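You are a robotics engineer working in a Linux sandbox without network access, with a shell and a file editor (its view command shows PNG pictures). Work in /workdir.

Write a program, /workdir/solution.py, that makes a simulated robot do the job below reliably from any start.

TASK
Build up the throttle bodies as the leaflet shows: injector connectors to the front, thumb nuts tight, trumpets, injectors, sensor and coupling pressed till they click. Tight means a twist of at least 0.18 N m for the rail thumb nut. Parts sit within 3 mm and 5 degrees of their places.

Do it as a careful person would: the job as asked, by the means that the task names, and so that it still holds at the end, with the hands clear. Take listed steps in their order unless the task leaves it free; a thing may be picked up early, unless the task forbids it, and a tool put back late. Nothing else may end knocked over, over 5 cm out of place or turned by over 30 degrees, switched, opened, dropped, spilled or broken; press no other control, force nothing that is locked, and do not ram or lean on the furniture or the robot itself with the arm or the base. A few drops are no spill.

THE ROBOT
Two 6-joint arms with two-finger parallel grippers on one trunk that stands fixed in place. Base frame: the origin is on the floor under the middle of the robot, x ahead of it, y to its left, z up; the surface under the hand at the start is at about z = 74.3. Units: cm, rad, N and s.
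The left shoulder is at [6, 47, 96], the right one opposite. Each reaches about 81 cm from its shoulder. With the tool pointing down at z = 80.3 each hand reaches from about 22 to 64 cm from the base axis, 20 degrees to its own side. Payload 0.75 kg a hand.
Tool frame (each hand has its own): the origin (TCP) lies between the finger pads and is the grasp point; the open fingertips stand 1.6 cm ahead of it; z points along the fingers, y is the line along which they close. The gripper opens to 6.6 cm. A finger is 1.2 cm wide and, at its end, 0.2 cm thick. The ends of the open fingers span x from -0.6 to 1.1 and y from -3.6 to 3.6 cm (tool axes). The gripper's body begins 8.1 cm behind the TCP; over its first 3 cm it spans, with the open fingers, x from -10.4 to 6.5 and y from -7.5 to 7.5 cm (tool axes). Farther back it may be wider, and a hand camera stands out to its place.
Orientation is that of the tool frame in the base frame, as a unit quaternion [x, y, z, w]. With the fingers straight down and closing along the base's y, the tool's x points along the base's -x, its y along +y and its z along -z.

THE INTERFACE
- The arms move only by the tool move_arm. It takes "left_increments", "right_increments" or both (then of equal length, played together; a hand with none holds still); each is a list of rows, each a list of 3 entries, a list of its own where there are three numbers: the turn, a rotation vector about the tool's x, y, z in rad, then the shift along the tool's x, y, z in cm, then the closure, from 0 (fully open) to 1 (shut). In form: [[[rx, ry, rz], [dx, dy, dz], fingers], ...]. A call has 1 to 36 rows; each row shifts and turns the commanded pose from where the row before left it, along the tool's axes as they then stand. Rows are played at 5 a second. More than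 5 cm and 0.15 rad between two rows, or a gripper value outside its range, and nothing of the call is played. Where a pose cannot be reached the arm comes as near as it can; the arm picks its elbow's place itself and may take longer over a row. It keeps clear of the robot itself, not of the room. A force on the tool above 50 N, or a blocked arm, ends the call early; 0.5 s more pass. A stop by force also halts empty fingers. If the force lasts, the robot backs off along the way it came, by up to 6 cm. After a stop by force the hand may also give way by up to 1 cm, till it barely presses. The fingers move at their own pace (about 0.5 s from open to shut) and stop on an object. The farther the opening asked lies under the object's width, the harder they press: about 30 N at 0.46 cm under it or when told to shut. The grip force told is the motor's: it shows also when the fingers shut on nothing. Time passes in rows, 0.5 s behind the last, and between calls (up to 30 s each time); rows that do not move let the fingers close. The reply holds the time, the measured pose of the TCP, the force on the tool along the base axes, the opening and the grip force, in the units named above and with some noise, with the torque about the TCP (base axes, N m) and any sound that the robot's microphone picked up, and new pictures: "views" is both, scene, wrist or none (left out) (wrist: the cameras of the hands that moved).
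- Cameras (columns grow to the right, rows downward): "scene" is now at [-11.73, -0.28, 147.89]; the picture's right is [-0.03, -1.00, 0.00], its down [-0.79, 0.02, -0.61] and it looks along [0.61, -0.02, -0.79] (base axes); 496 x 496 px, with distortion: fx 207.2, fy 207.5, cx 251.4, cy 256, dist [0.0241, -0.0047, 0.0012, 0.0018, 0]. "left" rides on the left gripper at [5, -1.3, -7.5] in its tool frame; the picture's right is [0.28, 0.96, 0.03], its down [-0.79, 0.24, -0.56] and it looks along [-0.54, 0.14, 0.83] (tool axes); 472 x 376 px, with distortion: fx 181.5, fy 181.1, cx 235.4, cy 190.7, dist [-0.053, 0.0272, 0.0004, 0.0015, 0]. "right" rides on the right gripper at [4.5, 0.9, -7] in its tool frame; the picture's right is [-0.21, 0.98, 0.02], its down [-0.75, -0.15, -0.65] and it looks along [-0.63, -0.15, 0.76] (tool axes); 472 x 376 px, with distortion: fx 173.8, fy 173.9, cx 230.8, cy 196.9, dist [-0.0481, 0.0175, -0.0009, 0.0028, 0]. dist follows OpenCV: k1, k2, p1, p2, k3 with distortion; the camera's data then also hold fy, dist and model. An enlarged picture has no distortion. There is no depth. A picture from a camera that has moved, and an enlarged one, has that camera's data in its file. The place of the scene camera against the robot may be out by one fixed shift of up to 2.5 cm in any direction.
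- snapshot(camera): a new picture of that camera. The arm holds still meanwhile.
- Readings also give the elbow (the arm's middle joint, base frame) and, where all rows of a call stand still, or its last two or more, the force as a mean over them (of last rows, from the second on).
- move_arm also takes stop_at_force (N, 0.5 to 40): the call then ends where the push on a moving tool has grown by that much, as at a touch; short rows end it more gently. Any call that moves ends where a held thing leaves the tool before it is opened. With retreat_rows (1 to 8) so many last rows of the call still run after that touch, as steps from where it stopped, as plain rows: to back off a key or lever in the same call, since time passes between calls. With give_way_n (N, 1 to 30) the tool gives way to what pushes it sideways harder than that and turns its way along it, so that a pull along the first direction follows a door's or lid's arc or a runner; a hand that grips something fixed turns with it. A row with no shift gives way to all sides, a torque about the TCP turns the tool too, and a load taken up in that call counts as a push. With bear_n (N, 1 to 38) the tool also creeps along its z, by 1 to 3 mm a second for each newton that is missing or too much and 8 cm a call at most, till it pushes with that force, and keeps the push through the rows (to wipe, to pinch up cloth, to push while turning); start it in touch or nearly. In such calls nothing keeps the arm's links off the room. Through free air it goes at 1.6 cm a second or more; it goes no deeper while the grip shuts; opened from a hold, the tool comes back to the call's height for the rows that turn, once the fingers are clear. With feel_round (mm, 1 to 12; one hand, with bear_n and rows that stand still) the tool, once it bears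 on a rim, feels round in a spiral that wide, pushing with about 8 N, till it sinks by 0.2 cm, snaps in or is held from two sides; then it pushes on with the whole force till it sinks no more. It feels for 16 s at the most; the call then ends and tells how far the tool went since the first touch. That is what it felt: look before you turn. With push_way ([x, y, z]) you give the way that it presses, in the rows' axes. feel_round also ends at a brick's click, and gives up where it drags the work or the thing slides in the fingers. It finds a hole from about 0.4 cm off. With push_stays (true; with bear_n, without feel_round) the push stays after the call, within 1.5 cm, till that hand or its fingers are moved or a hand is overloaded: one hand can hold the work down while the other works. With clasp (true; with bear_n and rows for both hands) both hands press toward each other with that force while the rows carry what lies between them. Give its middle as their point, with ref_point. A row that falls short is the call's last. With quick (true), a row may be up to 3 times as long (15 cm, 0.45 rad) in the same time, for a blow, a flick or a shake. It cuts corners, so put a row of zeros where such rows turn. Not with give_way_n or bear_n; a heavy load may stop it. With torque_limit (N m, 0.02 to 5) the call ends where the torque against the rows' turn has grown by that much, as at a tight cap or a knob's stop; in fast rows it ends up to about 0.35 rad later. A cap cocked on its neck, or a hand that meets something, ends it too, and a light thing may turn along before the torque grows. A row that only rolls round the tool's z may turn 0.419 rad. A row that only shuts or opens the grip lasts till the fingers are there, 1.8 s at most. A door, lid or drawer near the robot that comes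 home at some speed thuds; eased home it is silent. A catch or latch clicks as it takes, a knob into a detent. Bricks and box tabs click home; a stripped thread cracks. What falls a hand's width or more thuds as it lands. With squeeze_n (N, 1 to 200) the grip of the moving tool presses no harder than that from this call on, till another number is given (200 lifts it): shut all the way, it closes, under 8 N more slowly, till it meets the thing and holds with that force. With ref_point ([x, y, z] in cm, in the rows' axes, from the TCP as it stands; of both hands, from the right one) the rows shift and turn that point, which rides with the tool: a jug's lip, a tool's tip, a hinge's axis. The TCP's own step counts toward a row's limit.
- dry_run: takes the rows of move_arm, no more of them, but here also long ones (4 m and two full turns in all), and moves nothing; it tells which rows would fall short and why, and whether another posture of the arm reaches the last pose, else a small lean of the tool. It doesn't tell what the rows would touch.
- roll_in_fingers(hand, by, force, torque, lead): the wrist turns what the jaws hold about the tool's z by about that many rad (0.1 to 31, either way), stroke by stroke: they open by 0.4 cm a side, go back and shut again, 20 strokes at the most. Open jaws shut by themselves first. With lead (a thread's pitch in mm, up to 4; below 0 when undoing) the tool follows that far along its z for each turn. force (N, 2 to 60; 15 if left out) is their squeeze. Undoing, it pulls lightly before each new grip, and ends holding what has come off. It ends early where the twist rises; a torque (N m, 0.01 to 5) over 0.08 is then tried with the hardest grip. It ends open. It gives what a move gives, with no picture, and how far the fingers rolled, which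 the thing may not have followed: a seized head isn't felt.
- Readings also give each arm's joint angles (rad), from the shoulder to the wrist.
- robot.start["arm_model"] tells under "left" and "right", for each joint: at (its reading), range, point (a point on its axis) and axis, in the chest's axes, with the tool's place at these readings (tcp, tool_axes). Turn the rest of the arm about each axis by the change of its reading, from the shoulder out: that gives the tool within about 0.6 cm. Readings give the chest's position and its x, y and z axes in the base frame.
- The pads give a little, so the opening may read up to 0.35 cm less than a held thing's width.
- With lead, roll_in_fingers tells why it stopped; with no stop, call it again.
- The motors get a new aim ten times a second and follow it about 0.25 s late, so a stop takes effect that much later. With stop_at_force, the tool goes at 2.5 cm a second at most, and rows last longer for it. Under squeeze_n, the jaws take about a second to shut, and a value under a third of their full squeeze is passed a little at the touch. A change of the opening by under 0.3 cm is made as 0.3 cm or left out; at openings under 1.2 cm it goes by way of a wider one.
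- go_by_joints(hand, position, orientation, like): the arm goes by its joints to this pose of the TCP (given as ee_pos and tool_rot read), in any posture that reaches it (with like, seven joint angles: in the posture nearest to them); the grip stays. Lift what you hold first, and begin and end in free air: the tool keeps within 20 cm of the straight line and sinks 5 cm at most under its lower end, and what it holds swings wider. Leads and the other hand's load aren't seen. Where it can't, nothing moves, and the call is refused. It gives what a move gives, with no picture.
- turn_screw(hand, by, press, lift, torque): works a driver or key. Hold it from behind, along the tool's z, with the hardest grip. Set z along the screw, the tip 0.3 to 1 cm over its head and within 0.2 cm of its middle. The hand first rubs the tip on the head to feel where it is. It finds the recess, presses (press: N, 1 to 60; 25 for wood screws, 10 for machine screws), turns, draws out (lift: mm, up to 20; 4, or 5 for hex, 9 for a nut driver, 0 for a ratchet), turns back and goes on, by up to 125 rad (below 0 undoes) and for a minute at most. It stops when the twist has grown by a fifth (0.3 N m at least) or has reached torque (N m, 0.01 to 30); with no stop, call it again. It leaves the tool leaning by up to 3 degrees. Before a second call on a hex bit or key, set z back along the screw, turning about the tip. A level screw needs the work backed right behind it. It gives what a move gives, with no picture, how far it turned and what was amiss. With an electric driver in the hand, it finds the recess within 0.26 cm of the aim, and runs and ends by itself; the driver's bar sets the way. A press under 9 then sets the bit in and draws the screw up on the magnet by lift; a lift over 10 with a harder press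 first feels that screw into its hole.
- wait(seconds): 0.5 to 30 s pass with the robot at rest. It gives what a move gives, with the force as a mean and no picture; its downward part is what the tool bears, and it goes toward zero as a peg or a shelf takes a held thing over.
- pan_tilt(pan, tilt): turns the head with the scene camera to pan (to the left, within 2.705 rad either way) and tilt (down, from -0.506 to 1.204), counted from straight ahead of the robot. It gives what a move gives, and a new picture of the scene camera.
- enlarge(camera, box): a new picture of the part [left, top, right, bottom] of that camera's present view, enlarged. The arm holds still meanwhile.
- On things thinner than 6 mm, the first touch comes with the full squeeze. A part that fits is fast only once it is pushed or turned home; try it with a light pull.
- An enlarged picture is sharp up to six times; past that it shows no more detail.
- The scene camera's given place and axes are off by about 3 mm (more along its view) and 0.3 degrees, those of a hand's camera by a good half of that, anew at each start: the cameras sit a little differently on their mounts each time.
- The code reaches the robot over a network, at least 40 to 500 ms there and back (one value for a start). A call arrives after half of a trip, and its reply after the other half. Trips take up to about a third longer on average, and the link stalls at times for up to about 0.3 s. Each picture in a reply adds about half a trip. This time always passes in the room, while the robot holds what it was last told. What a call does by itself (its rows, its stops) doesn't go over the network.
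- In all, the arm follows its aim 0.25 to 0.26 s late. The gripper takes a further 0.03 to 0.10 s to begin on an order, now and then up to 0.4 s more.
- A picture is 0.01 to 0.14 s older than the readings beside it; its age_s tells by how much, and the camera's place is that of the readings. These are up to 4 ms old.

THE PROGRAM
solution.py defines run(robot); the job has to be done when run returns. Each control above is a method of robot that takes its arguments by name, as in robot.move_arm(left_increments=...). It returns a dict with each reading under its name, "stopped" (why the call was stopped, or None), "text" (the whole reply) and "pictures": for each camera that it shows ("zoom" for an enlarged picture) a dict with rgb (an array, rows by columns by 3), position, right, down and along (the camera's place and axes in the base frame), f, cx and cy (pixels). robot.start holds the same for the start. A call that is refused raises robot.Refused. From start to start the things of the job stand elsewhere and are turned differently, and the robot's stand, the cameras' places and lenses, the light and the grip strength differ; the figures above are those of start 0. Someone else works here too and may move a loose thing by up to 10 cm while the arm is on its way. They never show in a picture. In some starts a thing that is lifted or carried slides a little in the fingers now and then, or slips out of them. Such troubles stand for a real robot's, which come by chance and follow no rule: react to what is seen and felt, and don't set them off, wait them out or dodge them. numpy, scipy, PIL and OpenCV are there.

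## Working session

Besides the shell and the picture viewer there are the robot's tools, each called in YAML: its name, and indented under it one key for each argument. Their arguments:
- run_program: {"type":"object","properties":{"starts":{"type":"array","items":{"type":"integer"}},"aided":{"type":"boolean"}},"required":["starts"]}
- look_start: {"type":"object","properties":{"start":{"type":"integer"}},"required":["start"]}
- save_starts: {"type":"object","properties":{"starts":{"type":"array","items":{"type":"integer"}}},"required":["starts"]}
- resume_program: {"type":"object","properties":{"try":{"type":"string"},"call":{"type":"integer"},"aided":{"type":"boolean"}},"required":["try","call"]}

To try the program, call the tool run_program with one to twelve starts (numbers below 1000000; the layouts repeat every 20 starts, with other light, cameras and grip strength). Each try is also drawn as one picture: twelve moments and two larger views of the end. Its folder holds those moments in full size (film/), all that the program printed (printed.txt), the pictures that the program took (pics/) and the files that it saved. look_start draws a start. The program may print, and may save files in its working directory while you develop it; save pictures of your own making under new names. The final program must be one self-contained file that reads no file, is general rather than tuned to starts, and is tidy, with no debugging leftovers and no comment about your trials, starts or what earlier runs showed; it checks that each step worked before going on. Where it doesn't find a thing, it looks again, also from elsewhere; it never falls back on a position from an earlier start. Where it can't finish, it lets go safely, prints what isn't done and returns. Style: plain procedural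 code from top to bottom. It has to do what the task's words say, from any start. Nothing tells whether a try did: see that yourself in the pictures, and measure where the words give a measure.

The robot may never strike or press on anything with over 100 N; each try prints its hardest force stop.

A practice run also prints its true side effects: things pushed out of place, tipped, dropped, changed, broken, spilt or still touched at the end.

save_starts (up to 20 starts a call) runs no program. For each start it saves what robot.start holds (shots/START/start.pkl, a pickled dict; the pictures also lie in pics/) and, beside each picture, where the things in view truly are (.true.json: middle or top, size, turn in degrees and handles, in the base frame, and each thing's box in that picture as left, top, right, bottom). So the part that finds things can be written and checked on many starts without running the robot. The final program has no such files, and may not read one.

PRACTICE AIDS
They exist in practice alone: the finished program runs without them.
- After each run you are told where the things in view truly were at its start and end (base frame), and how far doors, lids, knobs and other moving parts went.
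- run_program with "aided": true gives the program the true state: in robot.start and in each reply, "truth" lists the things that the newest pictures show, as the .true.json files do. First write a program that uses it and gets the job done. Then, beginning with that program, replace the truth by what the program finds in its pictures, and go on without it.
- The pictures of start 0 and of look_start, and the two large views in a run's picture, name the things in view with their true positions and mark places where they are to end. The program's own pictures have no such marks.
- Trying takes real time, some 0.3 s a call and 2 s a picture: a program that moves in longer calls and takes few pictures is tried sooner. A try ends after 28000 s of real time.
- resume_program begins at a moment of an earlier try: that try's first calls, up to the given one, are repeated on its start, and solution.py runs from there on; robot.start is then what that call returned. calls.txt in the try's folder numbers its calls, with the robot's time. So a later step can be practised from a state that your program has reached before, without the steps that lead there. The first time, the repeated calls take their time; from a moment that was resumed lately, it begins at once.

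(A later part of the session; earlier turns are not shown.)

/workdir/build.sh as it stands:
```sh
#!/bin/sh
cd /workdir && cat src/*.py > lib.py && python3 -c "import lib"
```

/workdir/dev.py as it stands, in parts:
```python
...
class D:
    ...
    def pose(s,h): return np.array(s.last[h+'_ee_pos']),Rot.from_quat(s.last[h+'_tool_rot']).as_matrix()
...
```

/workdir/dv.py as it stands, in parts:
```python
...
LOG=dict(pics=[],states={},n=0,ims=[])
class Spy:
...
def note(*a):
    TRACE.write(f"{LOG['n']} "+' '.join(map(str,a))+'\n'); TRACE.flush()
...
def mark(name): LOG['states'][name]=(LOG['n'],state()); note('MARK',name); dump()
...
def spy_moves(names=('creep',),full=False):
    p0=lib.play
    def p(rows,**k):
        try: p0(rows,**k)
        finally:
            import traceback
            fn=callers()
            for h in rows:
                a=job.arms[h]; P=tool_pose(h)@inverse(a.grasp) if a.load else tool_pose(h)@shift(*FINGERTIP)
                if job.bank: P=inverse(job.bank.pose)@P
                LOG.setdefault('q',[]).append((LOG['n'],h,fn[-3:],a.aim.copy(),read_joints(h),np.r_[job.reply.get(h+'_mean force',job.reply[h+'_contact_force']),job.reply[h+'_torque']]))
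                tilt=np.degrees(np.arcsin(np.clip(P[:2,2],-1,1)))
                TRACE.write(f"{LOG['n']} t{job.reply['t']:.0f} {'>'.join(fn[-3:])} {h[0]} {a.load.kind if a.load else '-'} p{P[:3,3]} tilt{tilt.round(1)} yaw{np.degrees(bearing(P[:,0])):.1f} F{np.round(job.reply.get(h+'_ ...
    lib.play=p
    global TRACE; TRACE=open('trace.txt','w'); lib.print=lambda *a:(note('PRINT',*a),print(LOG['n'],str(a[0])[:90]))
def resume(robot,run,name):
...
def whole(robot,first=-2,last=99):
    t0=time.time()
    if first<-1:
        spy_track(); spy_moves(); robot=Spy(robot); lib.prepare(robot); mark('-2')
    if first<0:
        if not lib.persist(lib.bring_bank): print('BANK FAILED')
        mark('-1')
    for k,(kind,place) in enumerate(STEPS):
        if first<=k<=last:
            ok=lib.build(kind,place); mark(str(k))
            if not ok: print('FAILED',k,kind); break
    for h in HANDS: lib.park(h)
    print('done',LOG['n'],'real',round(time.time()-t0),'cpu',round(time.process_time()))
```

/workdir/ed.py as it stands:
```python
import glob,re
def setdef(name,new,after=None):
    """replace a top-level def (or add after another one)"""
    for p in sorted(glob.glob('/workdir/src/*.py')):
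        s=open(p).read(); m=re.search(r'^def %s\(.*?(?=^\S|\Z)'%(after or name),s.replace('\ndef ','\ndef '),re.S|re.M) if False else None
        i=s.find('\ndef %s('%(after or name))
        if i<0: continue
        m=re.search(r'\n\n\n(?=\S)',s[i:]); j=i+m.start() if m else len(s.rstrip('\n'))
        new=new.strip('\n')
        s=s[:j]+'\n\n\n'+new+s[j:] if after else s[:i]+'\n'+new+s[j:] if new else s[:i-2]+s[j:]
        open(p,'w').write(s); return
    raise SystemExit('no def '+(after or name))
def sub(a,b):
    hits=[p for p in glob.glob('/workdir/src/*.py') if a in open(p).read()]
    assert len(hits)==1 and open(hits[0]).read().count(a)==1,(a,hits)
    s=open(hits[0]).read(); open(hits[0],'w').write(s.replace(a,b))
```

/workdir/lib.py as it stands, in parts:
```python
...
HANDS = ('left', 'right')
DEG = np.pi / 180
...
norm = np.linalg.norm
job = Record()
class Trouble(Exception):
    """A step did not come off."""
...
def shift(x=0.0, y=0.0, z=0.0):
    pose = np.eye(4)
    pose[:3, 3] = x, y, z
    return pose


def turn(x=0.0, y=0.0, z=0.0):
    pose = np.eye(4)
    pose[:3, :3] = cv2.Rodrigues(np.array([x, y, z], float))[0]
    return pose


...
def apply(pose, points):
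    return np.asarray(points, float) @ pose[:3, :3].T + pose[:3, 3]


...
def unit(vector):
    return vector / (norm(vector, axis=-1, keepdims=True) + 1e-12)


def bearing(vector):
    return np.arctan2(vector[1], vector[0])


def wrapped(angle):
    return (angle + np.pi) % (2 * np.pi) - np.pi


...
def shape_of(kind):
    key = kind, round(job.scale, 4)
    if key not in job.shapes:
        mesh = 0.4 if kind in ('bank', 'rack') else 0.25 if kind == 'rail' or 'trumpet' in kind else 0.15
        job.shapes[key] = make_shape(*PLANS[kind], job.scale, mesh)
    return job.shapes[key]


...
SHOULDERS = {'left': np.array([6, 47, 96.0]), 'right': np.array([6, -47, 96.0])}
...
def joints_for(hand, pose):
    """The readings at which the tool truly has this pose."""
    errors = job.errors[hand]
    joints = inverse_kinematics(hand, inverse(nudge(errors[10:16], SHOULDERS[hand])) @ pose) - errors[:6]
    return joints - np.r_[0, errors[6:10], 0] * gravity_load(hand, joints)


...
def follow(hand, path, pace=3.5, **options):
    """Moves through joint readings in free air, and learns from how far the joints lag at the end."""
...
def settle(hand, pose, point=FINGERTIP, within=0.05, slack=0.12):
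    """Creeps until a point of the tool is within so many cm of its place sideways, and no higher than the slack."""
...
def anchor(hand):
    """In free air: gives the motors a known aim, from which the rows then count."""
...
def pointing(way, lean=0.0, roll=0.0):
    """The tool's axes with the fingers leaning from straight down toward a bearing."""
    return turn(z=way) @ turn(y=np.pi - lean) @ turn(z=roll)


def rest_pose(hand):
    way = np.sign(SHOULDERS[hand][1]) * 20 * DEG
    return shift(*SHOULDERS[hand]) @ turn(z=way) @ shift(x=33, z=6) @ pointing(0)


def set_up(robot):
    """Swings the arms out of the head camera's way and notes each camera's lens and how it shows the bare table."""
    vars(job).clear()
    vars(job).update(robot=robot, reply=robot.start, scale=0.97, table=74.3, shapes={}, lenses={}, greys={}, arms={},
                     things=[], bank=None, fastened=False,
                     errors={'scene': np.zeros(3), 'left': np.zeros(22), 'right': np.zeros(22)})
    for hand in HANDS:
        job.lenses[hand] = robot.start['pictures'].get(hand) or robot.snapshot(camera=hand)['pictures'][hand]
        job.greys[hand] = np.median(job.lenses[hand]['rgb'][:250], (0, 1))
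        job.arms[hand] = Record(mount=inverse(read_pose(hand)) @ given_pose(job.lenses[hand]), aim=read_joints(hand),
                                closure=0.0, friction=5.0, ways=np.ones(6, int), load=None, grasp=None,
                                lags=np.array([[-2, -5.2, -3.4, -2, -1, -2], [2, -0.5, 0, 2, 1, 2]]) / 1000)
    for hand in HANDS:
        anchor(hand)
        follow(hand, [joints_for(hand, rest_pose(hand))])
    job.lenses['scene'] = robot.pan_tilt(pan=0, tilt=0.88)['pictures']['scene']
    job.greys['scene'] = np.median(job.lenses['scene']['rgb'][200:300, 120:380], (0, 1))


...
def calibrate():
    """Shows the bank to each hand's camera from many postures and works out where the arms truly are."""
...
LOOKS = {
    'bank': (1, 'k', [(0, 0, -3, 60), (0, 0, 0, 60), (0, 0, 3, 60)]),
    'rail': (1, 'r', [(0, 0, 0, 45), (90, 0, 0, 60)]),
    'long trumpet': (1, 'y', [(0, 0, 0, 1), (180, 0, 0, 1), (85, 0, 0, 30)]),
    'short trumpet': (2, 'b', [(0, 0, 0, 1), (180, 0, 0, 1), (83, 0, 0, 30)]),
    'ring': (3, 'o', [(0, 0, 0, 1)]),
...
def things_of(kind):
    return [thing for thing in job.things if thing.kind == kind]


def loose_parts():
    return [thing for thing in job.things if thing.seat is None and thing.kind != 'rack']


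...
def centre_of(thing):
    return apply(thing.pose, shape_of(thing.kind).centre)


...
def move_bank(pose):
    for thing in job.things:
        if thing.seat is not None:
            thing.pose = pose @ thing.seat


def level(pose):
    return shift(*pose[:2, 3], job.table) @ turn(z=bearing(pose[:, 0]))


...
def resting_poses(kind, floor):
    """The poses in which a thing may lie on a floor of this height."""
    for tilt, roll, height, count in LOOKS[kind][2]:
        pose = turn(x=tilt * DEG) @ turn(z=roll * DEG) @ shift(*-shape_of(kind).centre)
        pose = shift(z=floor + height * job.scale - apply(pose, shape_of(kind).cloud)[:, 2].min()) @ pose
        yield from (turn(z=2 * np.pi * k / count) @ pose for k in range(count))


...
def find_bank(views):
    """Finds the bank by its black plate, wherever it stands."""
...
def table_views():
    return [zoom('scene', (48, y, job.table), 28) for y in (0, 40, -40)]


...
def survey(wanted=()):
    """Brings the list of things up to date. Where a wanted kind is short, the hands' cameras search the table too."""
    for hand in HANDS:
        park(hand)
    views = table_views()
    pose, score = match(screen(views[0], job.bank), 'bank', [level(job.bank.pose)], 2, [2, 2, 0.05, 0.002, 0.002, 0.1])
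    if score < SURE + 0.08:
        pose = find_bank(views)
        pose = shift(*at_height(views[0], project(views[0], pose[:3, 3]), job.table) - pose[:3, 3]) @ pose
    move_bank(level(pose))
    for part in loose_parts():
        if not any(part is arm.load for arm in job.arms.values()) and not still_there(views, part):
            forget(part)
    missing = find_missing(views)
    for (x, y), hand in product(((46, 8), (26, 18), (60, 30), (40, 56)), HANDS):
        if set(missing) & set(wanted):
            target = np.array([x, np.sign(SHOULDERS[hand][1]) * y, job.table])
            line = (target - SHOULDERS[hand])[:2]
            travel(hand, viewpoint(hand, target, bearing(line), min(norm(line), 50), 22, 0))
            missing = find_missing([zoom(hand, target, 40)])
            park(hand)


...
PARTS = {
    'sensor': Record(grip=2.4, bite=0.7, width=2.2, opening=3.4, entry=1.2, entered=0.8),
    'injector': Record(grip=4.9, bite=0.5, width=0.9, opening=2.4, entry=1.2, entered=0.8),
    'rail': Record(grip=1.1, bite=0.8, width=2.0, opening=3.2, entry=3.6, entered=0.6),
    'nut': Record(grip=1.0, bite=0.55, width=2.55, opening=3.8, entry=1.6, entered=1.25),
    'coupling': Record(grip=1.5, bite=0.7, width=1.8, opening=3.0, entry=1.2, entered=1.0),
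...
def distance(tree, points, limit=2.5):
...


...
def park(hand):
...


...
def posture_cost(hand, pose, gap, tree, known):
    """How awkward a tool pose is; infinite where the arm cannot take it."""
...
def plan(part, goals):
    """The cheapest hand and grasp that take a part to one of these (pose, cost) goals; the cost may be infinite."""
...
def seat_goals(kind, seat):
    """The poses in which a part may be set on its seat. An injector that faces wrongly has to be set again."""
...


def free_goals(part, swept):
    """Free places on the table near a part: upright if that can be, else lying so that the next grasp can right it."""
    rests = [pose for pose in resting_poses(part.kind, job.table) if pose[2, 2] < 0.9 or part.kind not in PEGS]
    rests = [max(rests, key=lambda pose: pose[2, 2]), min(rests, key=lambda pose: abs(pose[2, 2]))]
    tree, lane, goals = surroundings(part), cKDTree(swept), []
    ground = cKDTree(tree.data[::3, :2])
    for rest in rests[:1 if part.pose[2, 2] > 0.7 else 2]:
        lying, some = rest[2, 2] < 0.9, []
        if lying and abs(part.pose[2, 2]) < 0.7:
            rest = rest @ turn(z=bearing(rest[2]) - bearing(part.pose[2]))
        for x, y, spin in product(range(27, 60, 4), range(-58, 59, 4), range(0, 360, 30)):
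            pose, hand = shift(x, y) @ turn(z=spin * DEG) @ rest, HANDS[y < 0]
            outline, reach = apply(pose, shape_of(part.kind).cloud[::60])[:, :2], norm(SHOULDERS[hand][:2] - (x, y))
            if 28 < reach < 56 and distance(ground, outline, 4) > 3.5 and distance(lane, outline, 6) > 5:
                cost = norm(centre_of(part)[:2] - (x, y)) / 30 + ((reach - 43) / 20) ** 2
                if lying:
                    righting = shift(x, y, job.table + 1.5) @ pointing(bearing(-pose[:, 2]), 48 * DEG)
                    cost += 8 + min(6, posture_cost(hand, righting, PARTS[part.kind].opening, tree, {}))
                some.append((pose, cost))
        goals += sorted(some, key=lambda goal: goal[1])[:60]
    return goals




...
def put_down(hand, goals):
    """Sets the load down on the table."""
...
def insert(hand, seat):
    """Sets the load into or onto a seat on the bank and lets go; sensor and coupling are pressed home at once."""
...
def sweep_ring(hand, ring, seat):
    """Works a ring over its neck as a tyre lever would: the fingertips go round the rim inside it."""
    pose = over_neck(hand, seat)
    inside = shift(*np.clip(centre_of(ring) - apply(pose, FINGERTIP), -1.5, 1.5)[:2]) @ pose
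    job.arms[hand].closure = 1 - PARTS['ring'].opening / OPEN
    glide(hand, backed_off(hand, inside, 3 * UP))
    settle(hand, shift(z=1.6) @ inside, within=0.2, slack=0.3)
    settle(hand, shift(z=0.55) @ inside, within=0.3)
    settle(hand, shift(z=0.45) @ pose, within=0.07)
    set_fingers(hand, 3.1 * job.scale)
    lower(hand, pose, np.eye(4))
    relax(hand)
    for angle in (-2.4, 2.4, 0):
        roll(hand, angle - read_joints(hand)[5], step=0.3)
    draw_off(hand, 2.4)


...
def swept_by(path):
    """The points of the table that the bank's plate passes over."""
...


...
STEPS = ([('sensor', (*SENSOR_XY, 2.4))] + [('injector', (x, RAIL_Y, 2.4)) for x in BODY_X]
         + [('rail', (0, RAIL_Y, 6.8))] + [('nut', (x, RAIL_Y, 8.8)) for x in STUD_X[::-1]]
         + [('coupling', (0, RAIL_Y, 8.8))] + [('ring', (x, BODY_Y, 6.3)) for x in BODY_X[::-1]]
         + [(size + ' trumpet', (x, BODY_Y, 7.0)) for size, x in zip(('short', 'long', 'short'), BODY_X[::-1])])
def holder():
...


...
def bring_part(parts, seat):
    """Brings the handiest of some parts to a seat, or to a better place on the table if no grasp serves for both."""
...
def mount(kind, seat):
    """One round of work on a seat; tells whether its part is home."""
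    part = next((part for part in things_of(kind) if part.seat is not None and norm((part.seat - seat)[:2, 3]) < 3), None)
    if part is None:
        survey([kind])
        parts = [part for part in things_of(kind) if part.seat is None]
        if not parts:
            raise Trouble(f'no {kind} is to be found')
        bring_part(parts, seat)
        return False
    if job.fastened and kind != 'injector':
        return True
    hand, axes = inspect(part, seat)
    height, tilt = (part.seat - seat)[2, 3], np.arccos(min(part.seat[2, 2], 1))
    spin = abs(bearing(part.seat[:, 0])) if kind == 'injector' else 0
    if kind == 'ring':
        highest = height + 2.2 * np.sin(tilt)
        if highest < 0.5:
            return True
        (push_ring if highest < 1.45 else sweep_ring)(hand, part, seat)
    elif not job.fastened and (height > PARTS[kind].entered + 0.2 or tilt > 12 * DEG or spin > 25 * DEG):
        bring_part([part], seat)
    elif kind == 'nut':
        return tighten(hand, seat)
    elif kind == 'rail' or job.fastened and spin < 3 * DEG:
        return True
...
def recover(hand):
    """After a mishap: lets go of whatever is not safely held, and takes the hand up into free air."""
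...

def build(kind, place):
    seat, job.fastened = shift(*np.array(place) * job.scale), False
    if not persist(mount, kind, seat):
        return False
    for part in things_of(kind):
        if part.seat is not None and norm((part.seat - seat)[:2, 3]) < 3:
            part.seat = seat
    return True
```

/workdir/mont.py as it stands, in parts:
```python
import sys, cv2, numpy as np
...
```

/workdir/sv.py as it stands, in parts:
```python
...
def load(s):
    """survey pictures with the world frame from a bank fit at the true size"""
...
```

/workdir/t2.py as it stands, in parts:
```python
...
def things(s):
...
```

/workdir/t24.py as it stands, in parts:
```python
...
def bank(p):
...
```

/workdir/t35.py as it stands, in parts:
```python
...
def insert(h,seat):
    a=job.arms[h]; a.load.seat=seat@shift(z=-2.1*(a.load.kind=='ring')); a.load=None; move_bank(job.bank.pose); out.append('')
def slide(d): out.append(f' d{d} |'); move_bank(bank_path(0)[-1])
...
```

View /workdir/tmp/a.png

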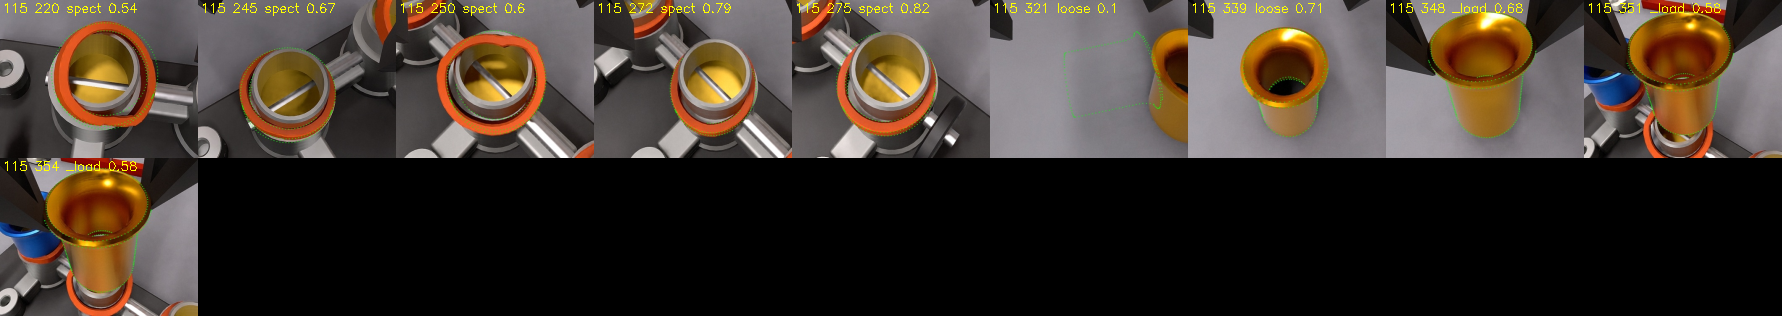

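```bash
cd /workdir && python3 - <<'E'
from ed import *
sub("settle(hand, shift(z=0.45) @ pose, within=0.07)","settle(hand, shift(z=0.45) @ pose, within=0.12)")
sub("if highest < 0.5:","if highest < 0.7:")
E
./build.sh; cat > t42.py <<'E'
from sv import *
o,T,q=load(102); job.scale=.97; job.table=74.3; job.bank=Record(kind='bank',pose=shift(35,0,74.3)@turn(z=-np.pi/2),seat=np.eye(4)); job.things=[job.bank]
for kind,place in STEPS[:7]:
    job.things.append(Record(kind=kind,pose=None,seat=shift(*np.array(place)*.97)))
move_bank(job.bank.pose); seat=shift(*np.array(STEPS[7][1])*.97)
rest=[p for p in resting_poses('coupling',job.table) if abs(p[2,2])<.1][0]
for xy in((35,30),(43,30),(51,30),(55,38),(43,46)):
    out=[]
    for spin in range(0,360,45):
        part=Record(kind='coupling',pose=shift(*xy)@turn(z=spin*DEG)@rest,seat=None); job.things.append(part)
        b=plan(part,seat_goals('coupling',seat)); G=free_goals(part,swept_by([job.bank.pose])); u=plan(part,[g for g in G if g[0][2,2]>.9]); l=plan(part,[g for g in G if g[0][2,2]<.9]); job.things.pop()
        out.append(f"{np.degrees(wrapped(bearing(part.pose[:,2])-bearing(np.r_[xy,0]-SHOULDERS['left']))):.0f}:{b.cost:.0f}/{u.cost:.0f}/{l.cost:.0f}")
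    print(xy,*out,flush=True)
E
timeout 560 python3 t42.py
```

```text
(35, 30) -60:5/10/15 -15:inf/inf/15 30:inf/inf/15 75:5/10/15 120:5/10/15 165:inf/inf/15 -150:5/inf/15 -105:5/10/15
(43, 30) -65:5/9/15 -20:inf/inf/15 25:inf/inf/15 70:5/9/15 115:5/9/15 160:5/inf/15 -155:5/inf/15 -110:5/9/15
(51, 30) -69:5/9/15 -24:6/inf/15 21:inf/inf/15 66:5/9/15 111:5/9/15 156:5/9/15 -159:5/9/15 -114:5/9/15
(55, 38) -80:5/9/15 -35:6/inf/15 10:inf/inf/15 55:5/inf/15 100:5/9/15 145:5/9/15 -170:inf/inf/15 -125:5/9/15
(43, 46) -88:5/9/15 -43:5/9/15 2:inf/inf/15 47:5/9/15 92:5/9/15 137:5/9/15 -178:inf/inf/15 -133:5/9/15
```

```bash
cd /workdir && python3 - <<'E'
from ed import *
sub("""            pose, hand = shift(x, y) @ turn(z=spin * DEG) @ rest, HANDS[y < 0]
            outline, reach = apply(pose, shape_of(part.kind).cloud[::60])[:, :2], norm(SHOULDERS[hand][:2] - (x, y))
            if 28 < reach < 56 and distance(ground, outline, 4) > 3.5 and distance(lane, outline, 6) > 5:
                cost = norm(centre_of(part)[:2] - (x, y)) / 30 + ((reach - 43) / 20) ** 2
                if lying:
                    righting = shift(x, y, job.table + 1.5) @ pointing(bearing(-pose[:, 2]), 48 * DEG)
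                    cost += 8 + min(6, posture_cost(hand, righting, PARTS[part.kind].opening, tree, {}))
                some.append((pose, cost))
""","""            pose, line = shift(x, y) @ turn(z=spin * DEG) @ rest, SHOULDERS[HANDS[y < 0]][:2] - (x, y)
            outline = apply(pose, shape_of(part.kind).cloud[::60])[:, :2]
            if 28 < norm(line) < 56 and distance(ground, outline, 4) > 3.5 and distance(lane, outline, 6) > 5:
                cost = norm(centre_of(part)[:2] - (x, y)) / 30 + ((norm(line) - 43) / 20) ** 2
                some.append((pose, cost + lying * (8 + 6 * abs(unit(line) @ pose[:2, 2]))))
""")
sub("upright if that can be, else lying so that the next grasp can right it.","upright if that can be, else across the arm, for it to be righted.")
E
./build.sh; sed -i 's/a.load.seat=seat@shift(z=-2.1\*/a.load.seat=seat@shift(z=-1.7*/' t35.py; (timeout 570 python3 t35.py 2 6 19 18 0 1 3 4 5 7 > tmp/o1.txt 2>&1 &  timeout 570 python3 t35.py 11 14 8 9 10 12 13 15 16 17 > tmp/o2.txt 2>&1; wait); cat tmp/o1.txt tmp/o2.txt | cut -c1-260
```

```text
2  co.l0/19L ri.r0/12 d0 | se.l0 in.l16 in.l8 in.l0 ra.l0 nu.l0 nu.l24 co.l40 ri.r16 ri.r8 ri.r8 sh.r16 lo.r8 sh.r24 9
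6  co.l8/36L ri.r0/27 d0 | se.l16 in.l24 in.l24 in.r40 ra.l8 nu.l0 nu.l24 co.l40 ri.r16 ri.r8 ri.r8 sh.r16 lo.r8 sh.r0 9
19  co.l0/13L ri.l0/23 d0 | se.l0 in.l16 in.l0 in.l0 ra.l0 nu.l0 nu.l24 co.l40 ri.l8 ri.r8 ri.r24 sh.r16 lo.r8 sh.r0 10
18  nu.l0/8 nu.l0/9 ri.r0/21 d0 | se.l0 in.l16 in.l0 in.l0 ra.l0 nu.l0 nu.l24 co.l40 ri.r16 ri.r8 ri.r24 sh.r16 lo.r8 sh.r0 10
0  co.l0/6 ri.l0/25 ri.r0/23 d0 | se.l8 in.l16 in.l16 in.l24 ra.l0 nu.l0 nu.l24 co.l0 ri.l8 ri.r8 ri.r16 sh.r16 lo.r8 sh.r16 9
1  sh.r8/12 co.l0/7 ri.r0/24 d0 | se.l8 in.l16 in.l8 in.l16 ra.l0 nu.l0 nu.l24 co.l0 ri.r16 ri.r8 ri.r40 sh.r16 lo.r8 sh.r0 9
3  ri.l0/22 ri.r0/16 d0 | se.l0 in.l16 in.l8 in.l0 ra.l0 nu.l0 nu.l24 co.l8 ri.l8 ri.r8 ri.r16 sh.r16 lo.r8 sh.r0 9
4  co.l0/18 ri.r0/21 d0 | se.l0 in.l16 in.l0 in.l0 ra.l30 nu.l0 nu.l24 co.l0 ri.r16 ri.r8 ri.r16 sh.r16 lo.r16 sh.r0 9
5  co.l0/16 d0 | se.l0 in.l16 in.l0 in.l0 ra.l0 nu.l0 nu.l24 co.l0 ri.r16 ri.r16 ri.r16 sh.r16 lo.r8 sh.r0 7
7  co.l8/16 ra.l0/12 nu.l0/15 ri.r0/25 d0 | se.l0 in.l16 in.l16 in.l24 ra.l0 nu.l0 nu.l24 co.l0 ri.r16 ri.r8 ri.r8 sh.r16 lo.r8 sh.r0 10
11  co.l0/7 ra.l0/10 ri.r0/5 d0 | se.l0 in.l16 in.l8 in.l24 ra.l0 nu.l0 nu.l24 co.l0 ri.r16 ri.r8 lo.r8/14 ri.r32 sh.r16 lo.r8 sh.r0 10
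14  co.l0/18 nu.l0/9 ri.r0/6 d0 | se.l8 in.l16 in.l24 in.l32 ra.l0 nu.l0 nu.l24 co.l0 ri.r16 ri.r8 lo.r8/15 ri.r32 sh.r16 lo.r8 sh.r0 10
8  co.l0/6 nu.l0/11 ri.r0/29 d0 | se.l0 in.l16 in.l0 in.l0 ra.l0 nu.l0 nu.l16 co.l0 ri.r16 ri.r8 ri.r8 sh.r16 lo.r8 sh.r0 11
9  co.l0/13 ri.r0/9 d0 | se.l16 in.l24 ra.l0 nu.l0 nu.l16 co.l0 ri.r16 ri.r8 ri.r24 sh.r16 lo.r16 sh.r0 7
10  co.l0/8 ri.r0/20 d0 | se.l0 in.l16 in.l8 in.l16 ra.l0 nu.l0 nu.l24 co.l0 ri.r16 ri.r8 ri.r32 sh.r16 lo.r8 sh.r0 8
12  ri.l8/22 d0 | se.l0 in.l16 in.l8 in.l24 ra.l0 nu.l0 nu.l24 co.l0 ri.l8 ri.r8 ri.r32 sh.r16 lo.r8 sh.r24 7
13  co.l0/22 nu.l0/6 ri.r0/17 d0 | se.l8 in.l16 in.l16 in.l24 ra.r32 nu.l0 nu.l24 co.l0 ri.r16 ri.r8 ri.r8 sh.r16 lo.r8 sh.r0 9
15  ri.r0/20 d0 | se.l0 in.l16 in.l0 in.l0 ra.l24 nu.l0 nu.l16 co.l0 ri.r16 ri.r8 ri.r8 sh.r16 lo.r16 sh.r0 8
16  ra.l8/16 d0 | se.l0 in.l16 in.l8 in.l16 ra.l0 nu.l0 nu.l24 co.l8 ri.r16 ri.r8 lo.r0/9 ri.r32 sh.r16 lo.r8 sh.r32 7
17  co.l0/17 d0 | se.l0 in.l16 in.l0 in.l0 ra.l0 nu.l0 nu.l24 co.l0 ri.r16 ri.r48 lo.r8/12 ri.r24 sh.r16 lo.r8 sh.r16 7
```

```bash
cd /workdir && sed -n '/^def viewpoint/,$p' src/e_calibrate.py; sed -n 1,30p src/a_geometry.py
```

```text
def viewpoint(hand, target, way, radius, height, roll):
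    """The tool pose that shows a target to the hand's camera, with the wrist so placed against the shoulder."""
    wrist = SHOULDERS[hand] + (radius * np.cos(way), radius * np.sin(way), height)
    line = unit(target - wrist)
    return shift(*wrist) @ pointing(bearing(line), np.arccos(-line[2]), roll) @ turn(y=0.03) @ shift(z=HAND_LENGTH)


def calibrate():
    """Shows the bank to each hand's camera from many postures and works out where the arms truly are."""
    views = [view for view in [sight_bank('scene', 0.01)] if view]
    postures = ((20, 42, 24, 0), (0, 52, 22, 0), (-14, 50, 22, -60), (-25, 36, 24, -20), (0, 34, 30, 70),
                (14, 53, 21, 80), (40, 52, 16, 20), (55, 36, 18, -50))
    for hand in HANDS:
        side, count, fingers = np.sign(SHOULDERS[hand][1]), 0, []
        for way, radius, height, roll in postures:
            centre = apply(job.bank.pose, (0, 0, 4))
            way = bearing(centre - SHOULDERS[hand]) + side * way * DEG
            pose = viewpoint(hand, centre, way, radius, height, side * roll * DEG)
            if reachable(hand, pose):
                follow(hand, [joints_for(hand, pose)])
                if len(fingers) < 3:
                    fingers += filter(None, [sight_fingers(hand)])
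                view = sight_bank(hand, (8 if count == 0 else 4 if count < 3 else 2) * DEG)
                if view:
                    views.append(view)
                    adjust(views, 2)
                    count += 1
        follow(hand, [joints_for(hand, rest_pose(hand))])
        if count < 4:
            raise Trouble(f"the {hand} hand's camera does not make out the bank")
        views += fingers
        adjust(views, 3)


"""Builds up the throttle body bank as its leaflet shows. Units: cm, rad, N; poses are 4 x 4 matrices.

The head camera finds the things, both arms are calibrated on the bank, and the hand cameras guide every grasp and
every fit by matching the shapes below to the pictures. World frame: the base frame as the head camera has it.
"""
from itertools import product
from types import SimpleNamespace as Record

import cv2
import numpy as np
from scipy.spatial import ConvexHull, cKDTree
from scipy.spatial.transform import Rotation

HANDS = ('left', 'right')
DEG = np.pi / 180
UP = np.array([0, 0, 1.0])
norm = np.linalg.norm
job = Record()


class Trouble(Exception):
    """A step did not come off."""


# ---------------------------------------------------------------- poses

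def shift(x=0.0, y=0.0, z=0.0):
    pose = np.eye(4)
    pose[:3, 3] = x, y, z
    return pose
```

```bash
cd /workdir && python3 - <<'E'
from ed import *
sub("""    if part is None:
        survey([kind])
        parts = [part for part in things_of(kind) if part.seat is None]
        if not parts:
            raise Trouble(f'no {kind} is to be found')
        bring_part(parts, seat)
        return False
""","""    if part is None or job.shaken:
        survey()
    if part is None:
        if not loose_parts(kind):
            survey([kind])
        if not loose_parts(kind):
            raise Trouble(f'no {kind} is to be found')
        bring_part(loose_parts(kind), seat)
        return False
""")
sub("""    part = next((part for part in things_of(kind) if part.seat is not None and norm((part.seat - seat)[:2, 3]) < 3), None)
""","""    part = part_on(kind, seat)
""")
setdef('part_on','''
def part_on(kind, seat):
    mounted = [part for part in things_of(kind) if part.seat is not None]
    return next((part for part in mounted if norm((part.seat - seat)[:2, 3]) < 3), None)
''',after='holder')
setdef('loose_parts','''
def loose_parts(*kinds):
    return [thing for thing in job.things if thing.seat is None and thing.kind in (kinds or LOOKS)]
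''')
sub("""    move_bank(level(pose))
    for part in loose_parts():""","""    move_bank(level(pose))
    job.shaken = False
    for part in loose_parts():""")
sub("things=[], bank=None, fastened=False,","things=[], bank=None, fastened=False, shaken=False,")
setdef('persist','''
def persist(step, *arguments, rounds=14):
    """Repeats a round of work until it is done, recovering from mishaps; tells whether it got done."""
    for _ in range(rounds):
        try:
            if step(*arguments):
                return True
        except (Trouble, job.robot.Refused) as trouble:
            print(f'Trying again: {trouble}')
            job.shaken = True
            for hand in HANDS:
                try:
                    recover(hand)
                except (Trouble, job.robot.Refused) as trouble:
                    print(f'While recovering: {trouble}')
    return False
''')
setdef('prepare','''
def prepare():
    """Finds the bank and calibrates the arms on it."""
    clear_view()
    job.bank = Record(kind='bank', pose=find_bank(table_views()), seat=np.eye(4))
    job.things = [job.bank]
    calibrate()
    return True
''')
setdef('build','''
def build(kind, place):
    seat, job.fastened = shift(*np.array(place) * job.scale), False
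    if not persist(mount, kind, seat):
        return False
    part_on(kind, seat).seat = seat
    return True


def stand_back():
    """Sets down whatever is still held and takes both hands away."""
    if holder():
        put_down(holder(), free_goals(job.arms[holder()].load, swept_by([job.bank.pose])))
    for hand in HANDS:
        park(hand)
    return True


def run(robot):
    set_up(robot)
    undone = list(STEPS)
    if persist(prepare, rounds=3) and persist(bring_bank):
        while undone and build(*undone[0]):
            undone.pop(0)
    if job.things:
        persist(stand_back, rounds=3)
    print('Not mounted: ' + ', '.join(kind for kind, _ in undone) if undone else 'All parts are mounted.')
''')
sub('''    """Swings the arms out of the head camera's way and notes each camera's lens and how it shows the bare table."""
''','''    """Starts the job's records, with each hand camera's lens and how it shows the bare table."""
''')
sub("""    for hand in HANDS:
        anchor(hand)
        follow(hand, [joints_for(hand, rest_pose(hand))])
    job.lenses['scene'] = robot.pan_tilt(""","""

def clear_view():
    \"\"\"Swings the arms out of the head camera's way and turns that to the table.\"\"\"
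    for hand in HANDS:
        anchor(hand)
        follow(hand, [joints_for(hand, rest_pose(hand))])
    job.lenses['scene'] = job.robot.pan_tilt(""")
s=open('dv.py').read().replace("lib.prepare(robot); mark('-2')","lib.set_up(robot); lib.persist(lib.prepare,rounds=3); mark('-2')").replace("lib.print=lambda *a:(note('PRINT',*a),print(LOG['n'],str(a[0])[:90]))","lib.print=lambda *a:note('PRINT',*a)").replace("    for h in HANDS: lib.park(h)\n","    lib.persist(lib.stand_back,rounds=3)\n").replace("print('BANK FAILED')","print('BANK FAILED'); last=-1")
open('dv.py','w').write(s)
E
./build.sh; python3 -m pyflakes lib.py 2>&1 | head; cat > solution.py <<'E'
import sys; sys.path.insert(0,'/workdir')
from dv import *
def run(robot): whole(robot)
E
df -h /workdir | tail -1; du -sh runs; free -g | head -2
```

```text
python3.13: No module named pyflakes
/dev/vda        252G  3.3G   78G   5% /
1.8G	runs
               total        used        free      shared  buff/cache   available
Mem:               3           0           3           0           0           3
```

run_program:
  starts: [200,202,204,206,207,211,213,217]

```text
start 200: the program ran to its end; ended at 1850 s after 1093 calls; force stops 0; side effects: none; picture: runs/039_start200/film.png
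truly, at the start (base frame, cm): trumpet seal ring middle [40.7, 5.3, 74.6]; trumpet seal ring middle [24.9, -37.9, 74.6]; trumpet seal ring middle [32.3, -4.1, 74.6]; fuel rail middle [56.9, 43.4, 75.9], turned 64.0 degrees; short intake trumpet middle [62.2, -26.8, 76.3], turned -129.0 degrees; green injector middle [63.2, 29.1, 77.5], turned -96.0 degrees; long intake trumpet middle [63.3, -36.7, 77.3], turned 50.0 degrees; green injector middle [62.7, 24.4, 77.5], turned -96.0 degrees; short intake trumpet middle [51.6, -32.9, 76.3], turned 64.0 degrees; green injector middle [62.2, 19.7, 77.5], turned -96.0 degrees; air pressure sensor middle [64.2, 33.8, 76.9], turned -96.0 degrees; fuel coupling middle [42.2, 16.5, 76.0], turned 89.0 degrees; rail thumb nut middle [54.9, 24.4, 75.0], turned 119.0 degrees; rail thumb nut middle [45.1, 25.2, 75.0], turned 102.0 degrees; throttle body bank middle [53.4, -1.1, 79.4], turned -125.0 degrees
truly, at the end (base frame, cm): trumpet seal ring middle [39.3, 8.2, 80.8]; trumpet seal ring middle [38.9, -6.6, 80.8]; trumpet seal ring middle [39.0, 0.7, 80.8]; fuel rail middle [33.5, 0.9, 82.6], turned 88.0 degrees; short intake trumpet middle [39.4, 8.4, 83.2], turned -72.0 degrees; green injector middle [32.7, -6.5, 79.3], turned -91.0 degrees; long intake trumpet middle [39.1, 0.8, 84.3], turned 110.0 degrees; green injector middle [33.0, 1.0, 79.3], turned -91.0 degrees; short intake trumpet middle [38.8, -6.7, 83.2], turned 128.0 degrees; green injector middle [33.3, 8.6, 79.3], turned -92.0 degrees; air pressure sensor middle [40.4, 13.9, 78.7], turned -127.0 degrees; fuel coupling middle [33.5, 0.9, 84.7], turned -1.0 degrees; rail thumb nut middle [33.1, -10.5, 83.7], turned -75.0 degrees; rail thumb nut middle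 [34.0, 12.5, 83.7], turned -78.0 degrees
done 1093 real 2468 cpu 73

start 202: the program ran to its end; ended at 832 s after 537 calls; force stops 0; side effects: none; picture: runs/039_start202/film.png
truly, at the start (base frame, cm): trumpet seal ring middle [50.6, -39.7, 75.2]; trumpet seal ring middle [37.6, -14.5, 75.2]; trumpet seal ring middle [31.5, -35.1, 75.2]; fuel rail middle [54.5, 43.5, 76.4], turned -10.0 degrees; short intake trumpet middle [60.5, -14.4, 76.8], turned -10.0 degrees; green injector middle [58.9, 30.5, 78.1], turned -95.0 degrees; long intake trumpet middle [44.5, -47.0, 77.9], turned 97.0 degrees; green injector middle [58.4, 25.8, 78.1], turned -95.0 degrees; short intake trumpet middle [49.5, -25.2, 76.8], turned 92.0 degrees; green injector middle [58.0, 21.2, 78.1], turned -95.0 degrees; air pressure sensor middle [59.8, 35.1, 77.5], turned -95.0 degrees; fuel coupling middle [32.7, 16.3, 75.8], turned -39.0 degrees; rail thumb nut middle [32.6, 20.9, 75.6], turned 93.0 degrees; rail thumb nut middle [35.2, 38.0, 75.6], turned -89.0 degrees; throttle body bank middle [48.7, -0.3, 79.9], turned -89.0 degrees
truly, at the end (base frame, cm): trumpet seal ring middle [50.6, -39.7, 75.2]; trumpet seal ring middle [40.9, -23.0, 75.2]; trumpet seal ring middle [31.5, -35.1, 75.2]; fuel rail middle [54.5, 43.5, 76.4], turned -10.0 degrees; short intake trumpet middle [60.5, -14.4, 76.8], turned -10.0 degrees; green injector middle [58.9, 30.6, 78.1], turned -102.0 degrees; long intake trumpet middle [44.5, -47.0, 77.9], turned 97.0 degrees; green injector middle [58.5, 26.0, 78.1], turned -112.0 degrees; short intake trumpet middle [49.5, -25.2, 76.8], turned 92.0 degrees; green injector middle [58.1, 21.3, 78.1], turned -106.0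 degrees; air pressure sensor middle [39.8, 12.2, 79.3], turned 63.0 degrees; fuel coupling middle [45.6, 29.0, 75.8], turned 155.0 degrees; rail thumb nut middle [32.6, 20.9, 75.6], turned 93.0 degrees; rail thumb nut middle [35.2, 38.0, 75.6], turned -89.0 degrees
FAILED 1 injector
done 537 real 898 cpu 61

start 204: the program ran to its end; ended at 1167 s after 665 calls; force stops 0; side effects: none; picture: runs/039_start204/film.png
truly, at the start (base frame, cm): trumpet seal ring middle [34.6, -5.9, 74.5]; trumpet seal ring middle [63.0, -24.9, 74.5]; trumpet seal ring middle [52.6, -43.3, 74.5]; fuel rail middle [68.9, 21.7, 75.7], turned 76.0 degrees; short intake trumpet middle [52.1, -28.6, 76.1], turned 15.0 degrees; green injector middle [57.0, 27.7, 77.3], turned -89.0 degrees; long intake trumpet middle [67.1, -32.7, 77.1], turned 94.0 degrees; green injector middle [57.1, 23.1, 77.3], turned -89.0 degrees; short intake trumpet middle [54.3, -35.1, 76.1], turned 75.0 degrees; green injector middle [57.2, 18.5, 77.3], turned -89.0 degrees; air pressure sensor middle [57.4, 32.3, 76.8], turned -89.0 degrees; fuel coupling middle [35.7, 6.0, 75.8], turned 136.0 degrees; rail thumb nut middle [35.0, 22.7, 74.9], turned 83.0 degrees; rail thumb nut middle [35.3, 28.3, 74.9], turned 99.0 degrees; throttle body bank middle [51.2, -6.0, 79.1], turned -44.0 degrees
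truly, at the end (base frame, cm): trumpet seal ring middle [40.3, -27.2, 74.5]; trumpet seal ring middle [63.0, -24.9, 74.5]; trumpet seal ring middle [52.6, -43.3, 74.5]; fuel rail middle [72.3, 20.9, 75.7], turned 82.0 degrees; short intake trumpet middle [52.1, -28.6, 76.1], turned 15.0 degrees; green injector middle [32.0, -1.7, 79.1], turned -87.0 degrees; long intake trumpet middle [67.1, -32.7, 77.1], turned 94.0 degrees; green injector middle [31.7, 5.5, 79.1], turned -88.0 degrees; short intake trumpet middle [54.3, -35.1, 76.1], turned 75.0 degrees; green injector middle [32.3, -9.0, 79.1], turned -88.0 degrees; air pressure sensor middle [38.2, 11.1, 78.5], turned 123.0 degrees; fuel coupling middle [43.7, 21.2, 75.8], turned 108.0 degrees; rail thumb nut middle [35.0, 22.7, 74.9], turned 83.0 degrees; rail thumb nut middle [35.3, 28.3, 74.9], turned 99.0 degrees
FAILED 4 rail
done 665 real 1200 cpu 72

start 206: the program ran to its end; ended at 1366 s after 680 calls; force stops 0; side effects: none; picture: runs/039_start206/film.png
truly, at the start (base frame, cm): trumpet seal ring middle [31.0, -11.4, 75.3]; trumpet seal ring middle [54.8, -44.9, 75.3]; trumpet seal ring middle [57.2, -34.7, 75.3]; fuel rail middle [52.5, 9.9, 76.5], turned -83.0 degrees; short intake trumpet middle [52.7, -65.6, 76.8], turned 135.0 degrees; green injector middle [58.9, 10.6, 78.0], turned -96.0 degrees; long intake trumpet middle [45.2, -44.8, 77.8], turned 78.0 degrees; green injector middle [58.4, 6.2, 78.0], turned -96.0 degrees; short intake trumpet middle [52.7, -56.3, 76.8], turned 89.0 degrees; green injector middle [57.9, 1.8, 78.0], turned -96.0 degrees; air pressure sensor middle [59.9, 15.0, 77.5], turned -96.0 degrees; fuel coupling middle [32.2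, -4.7, 75.8], turned -91.0 degrees; rail thumb nut middle [47.1, 9.4, 75.7], turned 78.0 degrees; rail thumb nut middle [43.7, 18.8, 75.7], turned 79.0 degrees; throttle body bank middle [48.2, -20.5, 79.8], turned -96.0 degrees
truly, at the end (base frame, cm): trumpet seal ring middle [27.3, -27.3, 75.3]; trumpet seal ring middle [54.8, -44.9, 75.3]; trumpet seal ring middle [57.2, -34.7, 75.3]; fuel rail middle [51.5, 25.6, 76.5], turned -89.0 degrees; short intake trumpet middle [52.7, -65.6, 76.8], turned 135.0 degrees; green injector middle [31.1, -8.8, 79.7], turned -91.0 degrees; long intake trumpet middle [45.2, -44.8, 77.8], turned 78.0 degrees; green injector middle [31.3, -1.8, 79.7], turned -92.0 degrees; short intake trumpet middle [52.7, -56.3, 76.8], turned 89.0 degrees; green injector middle [32.5, 0.8, 76.6], turned -76.0 degrees; air pressure sensor middle [38.0, 10.2, 79.2], turned -128.0 degrees; fuel coupling middle [43.6, 29.3, 75.8], turned 157.0 degrees; rail thumb nut middle [47.9, 9.1, 75.7], turned 79.0 degrees; rail thumb nut middle [43.7, 18.8, 75.7], turned 79.0 degrees
FAILED 3 injector
done 680 real 1391 cpu 110

start 207: the program ran to its end; ended at 1940 s after 1118 calls; force stops 0; side effects: none; picture: runs/039_start207/film.png
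truly, at the start (base frame, cm): trumpet seal ring middle [35.6, -10.6, 74.4]; trumpet seal ring middle [63.6, -43.7, 74.4]; trumpet seal ring middle [27.8, -26.7, 74.4]; fuel rail middle [33.6, 14.2, 75.6], turned 86.0 degrees; short intake trumpet middle [41.0, -62.5, 76.0], turned -38.0 degrees; green injector middle [57.3, 18.4, 77.2], turned -91.0 degrees; long intake trumpet middle [50.8, -45.6, 77.0], turned 66.0 degrees; green injector middle [57.3, 13.8, 77.2], turned -91.0 degrees; short intake trumpet middle [58.9, -33.7, 76.0], turned 135.0 degrees; green injector middle [57.2, 9.2, 77.2], turned -91.0 degrees; air pressure sensor middle [57.9, 22.9, 76.7], turned -91.0 degrees; fuel coupling middle [50.9, 8.4, 75.7], turned 117.0 degrees; rail thumb nut middle [41.5, 11.6, 74.8], turned -161.0 degrees; rail thumb nut middle [47.5, 18.5, 74.8], turned 113.0 degrees; throttle body bank middle [50.0, -12.7, 79.0], turned -139.0 degrees
truly, at the end (base frame, cm): trumpet seal ring middle [39.3, -0.3, 80.3]; trumpet seal ring middle [40.0, 6.9, 80.3]; trumpet seal ring middle [38.4, -7.2, 80.3]; fuel rail middle [33.8, 0.3, 82.1], turned 84.0 degrees; short intake trumpet middle [38.4, -7.4, 82.6], turned 47.0 degrees; green injector middle [32.6, -6.8, 78.9], turned -95.0 degrees; long intake trumpet middle [39.1, -0.2, 83.7], turned 121.0 degrees; green injector middle [33.3, 0.4, 78.9], turned -95.0 degrees; short intake trumpet middle [39.8, 7.0, 82.6], turned -165.0 degrees; green injector middle [34.0, 7.5, 78.9], turned -95.0 degrees; air pressure sensor middle [41.1, 12.2, 78.4], turned -97.0 degrees; fuel coupling middle [33.8, 0.3, 84.1], turned 122.0 degrees; rail thumb nut middle [32.8, -10.6, 83.1], turned -57.0 degrees; rail thumb nut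 middle [34.9, 11.3, 83.1], turned -155.0 degrees
done 1118 real 2389 cpu 76

start 211: the program ran to its end; ended at 3136 s after 1506 calls; force stops 0; side effects: none; picture: runs/039_start211/film.png
truly, at the start (base frame, cm): trumpet seal ring middle [40.4, -21.1, 73.6]; trumpet seal ring middle [64.4, -48.4, 73.6]; trumpet seal ring middle [70.4, -25.7, 73.6]; fuel rail middle [38.5, 16.6, 74.8], turned -73.0 degrees; short intake trumpet middle [45.1, -54.7, 75.2], turned 51.0 degrees; green injector middle [58.9, 26.0, 76.4], turned -90.0 degrees; long intake trumpet middle [61.1, -29.0, 76.2], turned -48.0 degrees; green injector middle [58.8, 21.6, 76.4], turned -90.0 degrees; short intake trumpet middle [54.8, -43.0, 75.2], turned 100.0 degrees; green injector middle [58.8, 17.2, 76.4], turned -90.0 degrees; air pressure sensor middle [59.4, 30.5, 75.8], turned -90.0 degrees; fuel coupling middle [44.2, 15.3, 74.9], turned 95.0 degrees; rail thumb nut middle [53.9, 23.4, 74.0], turned 108.0 degrees; rail thumb nut middle [50.5, 29.2, 74.0], turned 52.0 degrees; throttle body bank middle [52.1, -6.3, 78.1], turned -91.0 degrees
truly, at the end (base frame, cm): trumpet seal ring middle [38.2, -1.0, 79.4]; trumpet seal ring middle [38.2, 6.2, 79.4]; trumpet seal ring middle [52.7, -14.3, 73.6]; fuel rail middle [33.0, -0.9, 81.1], turned -91.0 degrees; short intake trumpet middle [45.1, -54.7, 75.2], turned 51.0 degrees; green injector middle [32.4, -0.8, 78.0], turned -93.0 degrees; long intake trumpet middle [48.7, -22.5, 76.2], turned -48.0 degrees; green injector middle [32.3, -7.8, 78.0], turned -92.0 degrees; short intake trumpet middle [54.8, -43.0, 75.2], turned 100.0 degrees; green injector middle [32.6, 6.2, 78.0], turned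 -91.0 degrees; air pressure sensor middle [39.1, 11.2, 77.5], turned -31.0 degrees; fuel coupling middle [32.9, -0.9, 83.1], turned 114.0 degrees; rail thumb nut middle [33.2, 9.9, 82.1], turned 168.0 degrees; rail thumb nut middle [32.7, -11.5, 82.1], turned 89.0 degrees
FAILED 10 ring
done 1506 real 3356 cpu 97

start 213: the program ran to its end; ended at 681 s after 408 calls; force stops 0; side effects: none; picture: runs/039_start213/film.png
truly, at the start (base frame, cm): trumpet seal ring middle [28.7, -21.1, 73.8]; trumpet seal ring middle [34.3, -13.5, 73.8]; trumpet seal ring middle [40.2, -62.4, 73.8]; fuel rail middle [65.2, -9.4, 74.9], turned 45.0 degrees; short intake trumpet middle [61.0, -55.6, 75.3], turned 97.0 degrees; green injector middle [59.1, 17.8, 76.5], turned -97.0 degrees; long intake trumpet middle [53.9, -38.8, 76.3], turned 78.0 degrees; green injector middle [58.5, 13.4, 76.5], turned -97.0 degrees; short intake trumpet middle [55.2, -50.0, 75.3], turned 87.0 degrees; green injector middle [58.0, 9.0, 76.5], turned -97.0 degrees; air pressure sensor middle [60.1, 22.1, 76.0], turned -97.0 degrees; fuel coupling middle [32.5, 1.2, 75.0], turned 72.0 degrees; rail thumb nut middle [41.7, 14.3, 74.2], turned 160.0 degrees; rail thumb nut middle [50.8, 26.4, 74.2], turned 88.0 degrees; throttle body bank middle [48.8, -12.4, 78.3], turned -100.0 degrees
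truly, at the end (base frame, cm): trumpet seal ring middle [28.7, -21.1, 73.8]; trumpet seal ring middle [35.5, -30.9, 73.8]; trumpet seal ring middle [40.2, -62.4, 73.8]; fuel rail middle [65.2, -9.4, 74.9], turned 45.0 degrees; short intake trumpet middle [61.0, -55.6, 75.3], turned 97.0 degrees; green injector middle [59.1, 17.8, 76.5], turned -97.0 degrees; long intake trumpet middle [53.9, -38.8, 76.3], turned 78.0 degrees; green injector middle [58.5, 13.4, 76.5], turned -97.0 degrees; short intake trumpet middle [55.2, -50.0, 75.3], turned 87.0 degrees; green injector middle [58.0, 9.0, 76.5], turned -97.0 degrees; air pressure sensor middle [38.5, 11.0, 77.6], turned -102.0 degrees; fuel coupling middle [40.4, 21.7, 75.0], turned 102.0 degrees; rail thumb nut middle [48.4, 17.5, 74.2], turned 159.0 degrees; rail thumb nut middle [50.8, 26.4, 74.2], turned 88.0 degrees
FAILED 1 injector
done 408 real 719 cpu 64

start 217: the program ran to its end; ended at 3363 s after 1707 calls; force stops 0; side effects: none; picture: runs/039_start217/film.png
truly, at the start (base frame, cm): trumpet seal ring middle [40.7, -26.9, 74.4]; trumpet seal ring middle [66.3, -11.2, 74.4]; trumpet seal ring middle [67.1, -21.3, 74.4]; fuel rail middle [52.1, 30.8, 75.7], turned 100.0 degrees; short intake trumpet middle [69.4, -46.8, 76.1], turned -37.0 degrees; green injector middle [58.0, 29.5, 77.3], turned -85.0 degrees; long intake trumpet middle [58.6, -22.7, 77.1], turned -49.0 degrees; green injector middle [58.4, 24.8, 77.3], turned -85.0 degrees; short intake trumpet middle [59.4, -34.6, 76.1], turned 111.0 degrees; green injector middle [58.8, 20.2, 77.3], turned -85.0 degrees; air pressure sensor middle [58.2, 34.2, 76.7], turned -85.0 degrees; fuel coupling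 middle [38.9, 10.0, 75.8], turned 79.0 degrees; rail thumb nut middle [35.6, 22.7, 74.8], turned 74.0 degrees; rail thumb nut middle [47.7, 21.0, 74.8], turned 82.0 degrees
truly, at the end (base frame, cm): trumpet seal ring middle [37.3, 7.4, 80.5]; trumpet seal ring middle [54.2, -7.4, 76.3]; trumpet seal ring middle [37.1, -0.3, 80.5]; fuel rail middle [31.7, -0.1, 82.3], turned 89.0 degrees; short intake trumpet middle [69.4, -46.8, 76.1], turned -37.0 degrees; green injector middle [31.2, 0.0, 79.1], turned -91.0 degrees; long intake trumpet middle [43.9, -22.3, 77.1], turned -47.0 degrees; green injector middle [31.4, 7.4, 79.1], turned -91.0 degrees; short intake trumpet middle [59.4, -34.6, 76.1], turned 111.0 degrees; green injector middle [31.0, -7.4, 79.1], turned -91.0 degrees; air pressure sensor middle [38.2, 12.7, 78.5], turned -116.0 degrees; fuel coupling middle [31.7, -0.1, 84.4], turned 77.0 degrees; rail thumb nut middle [31.5, -11.3, 83.4], turned 118.0 degrees; rail thumb nut middle [32.0, 11.2, 83.4], turned 125.0 degrees
FAILED 10 ring
done 1707 real 3687 cpu 99
```

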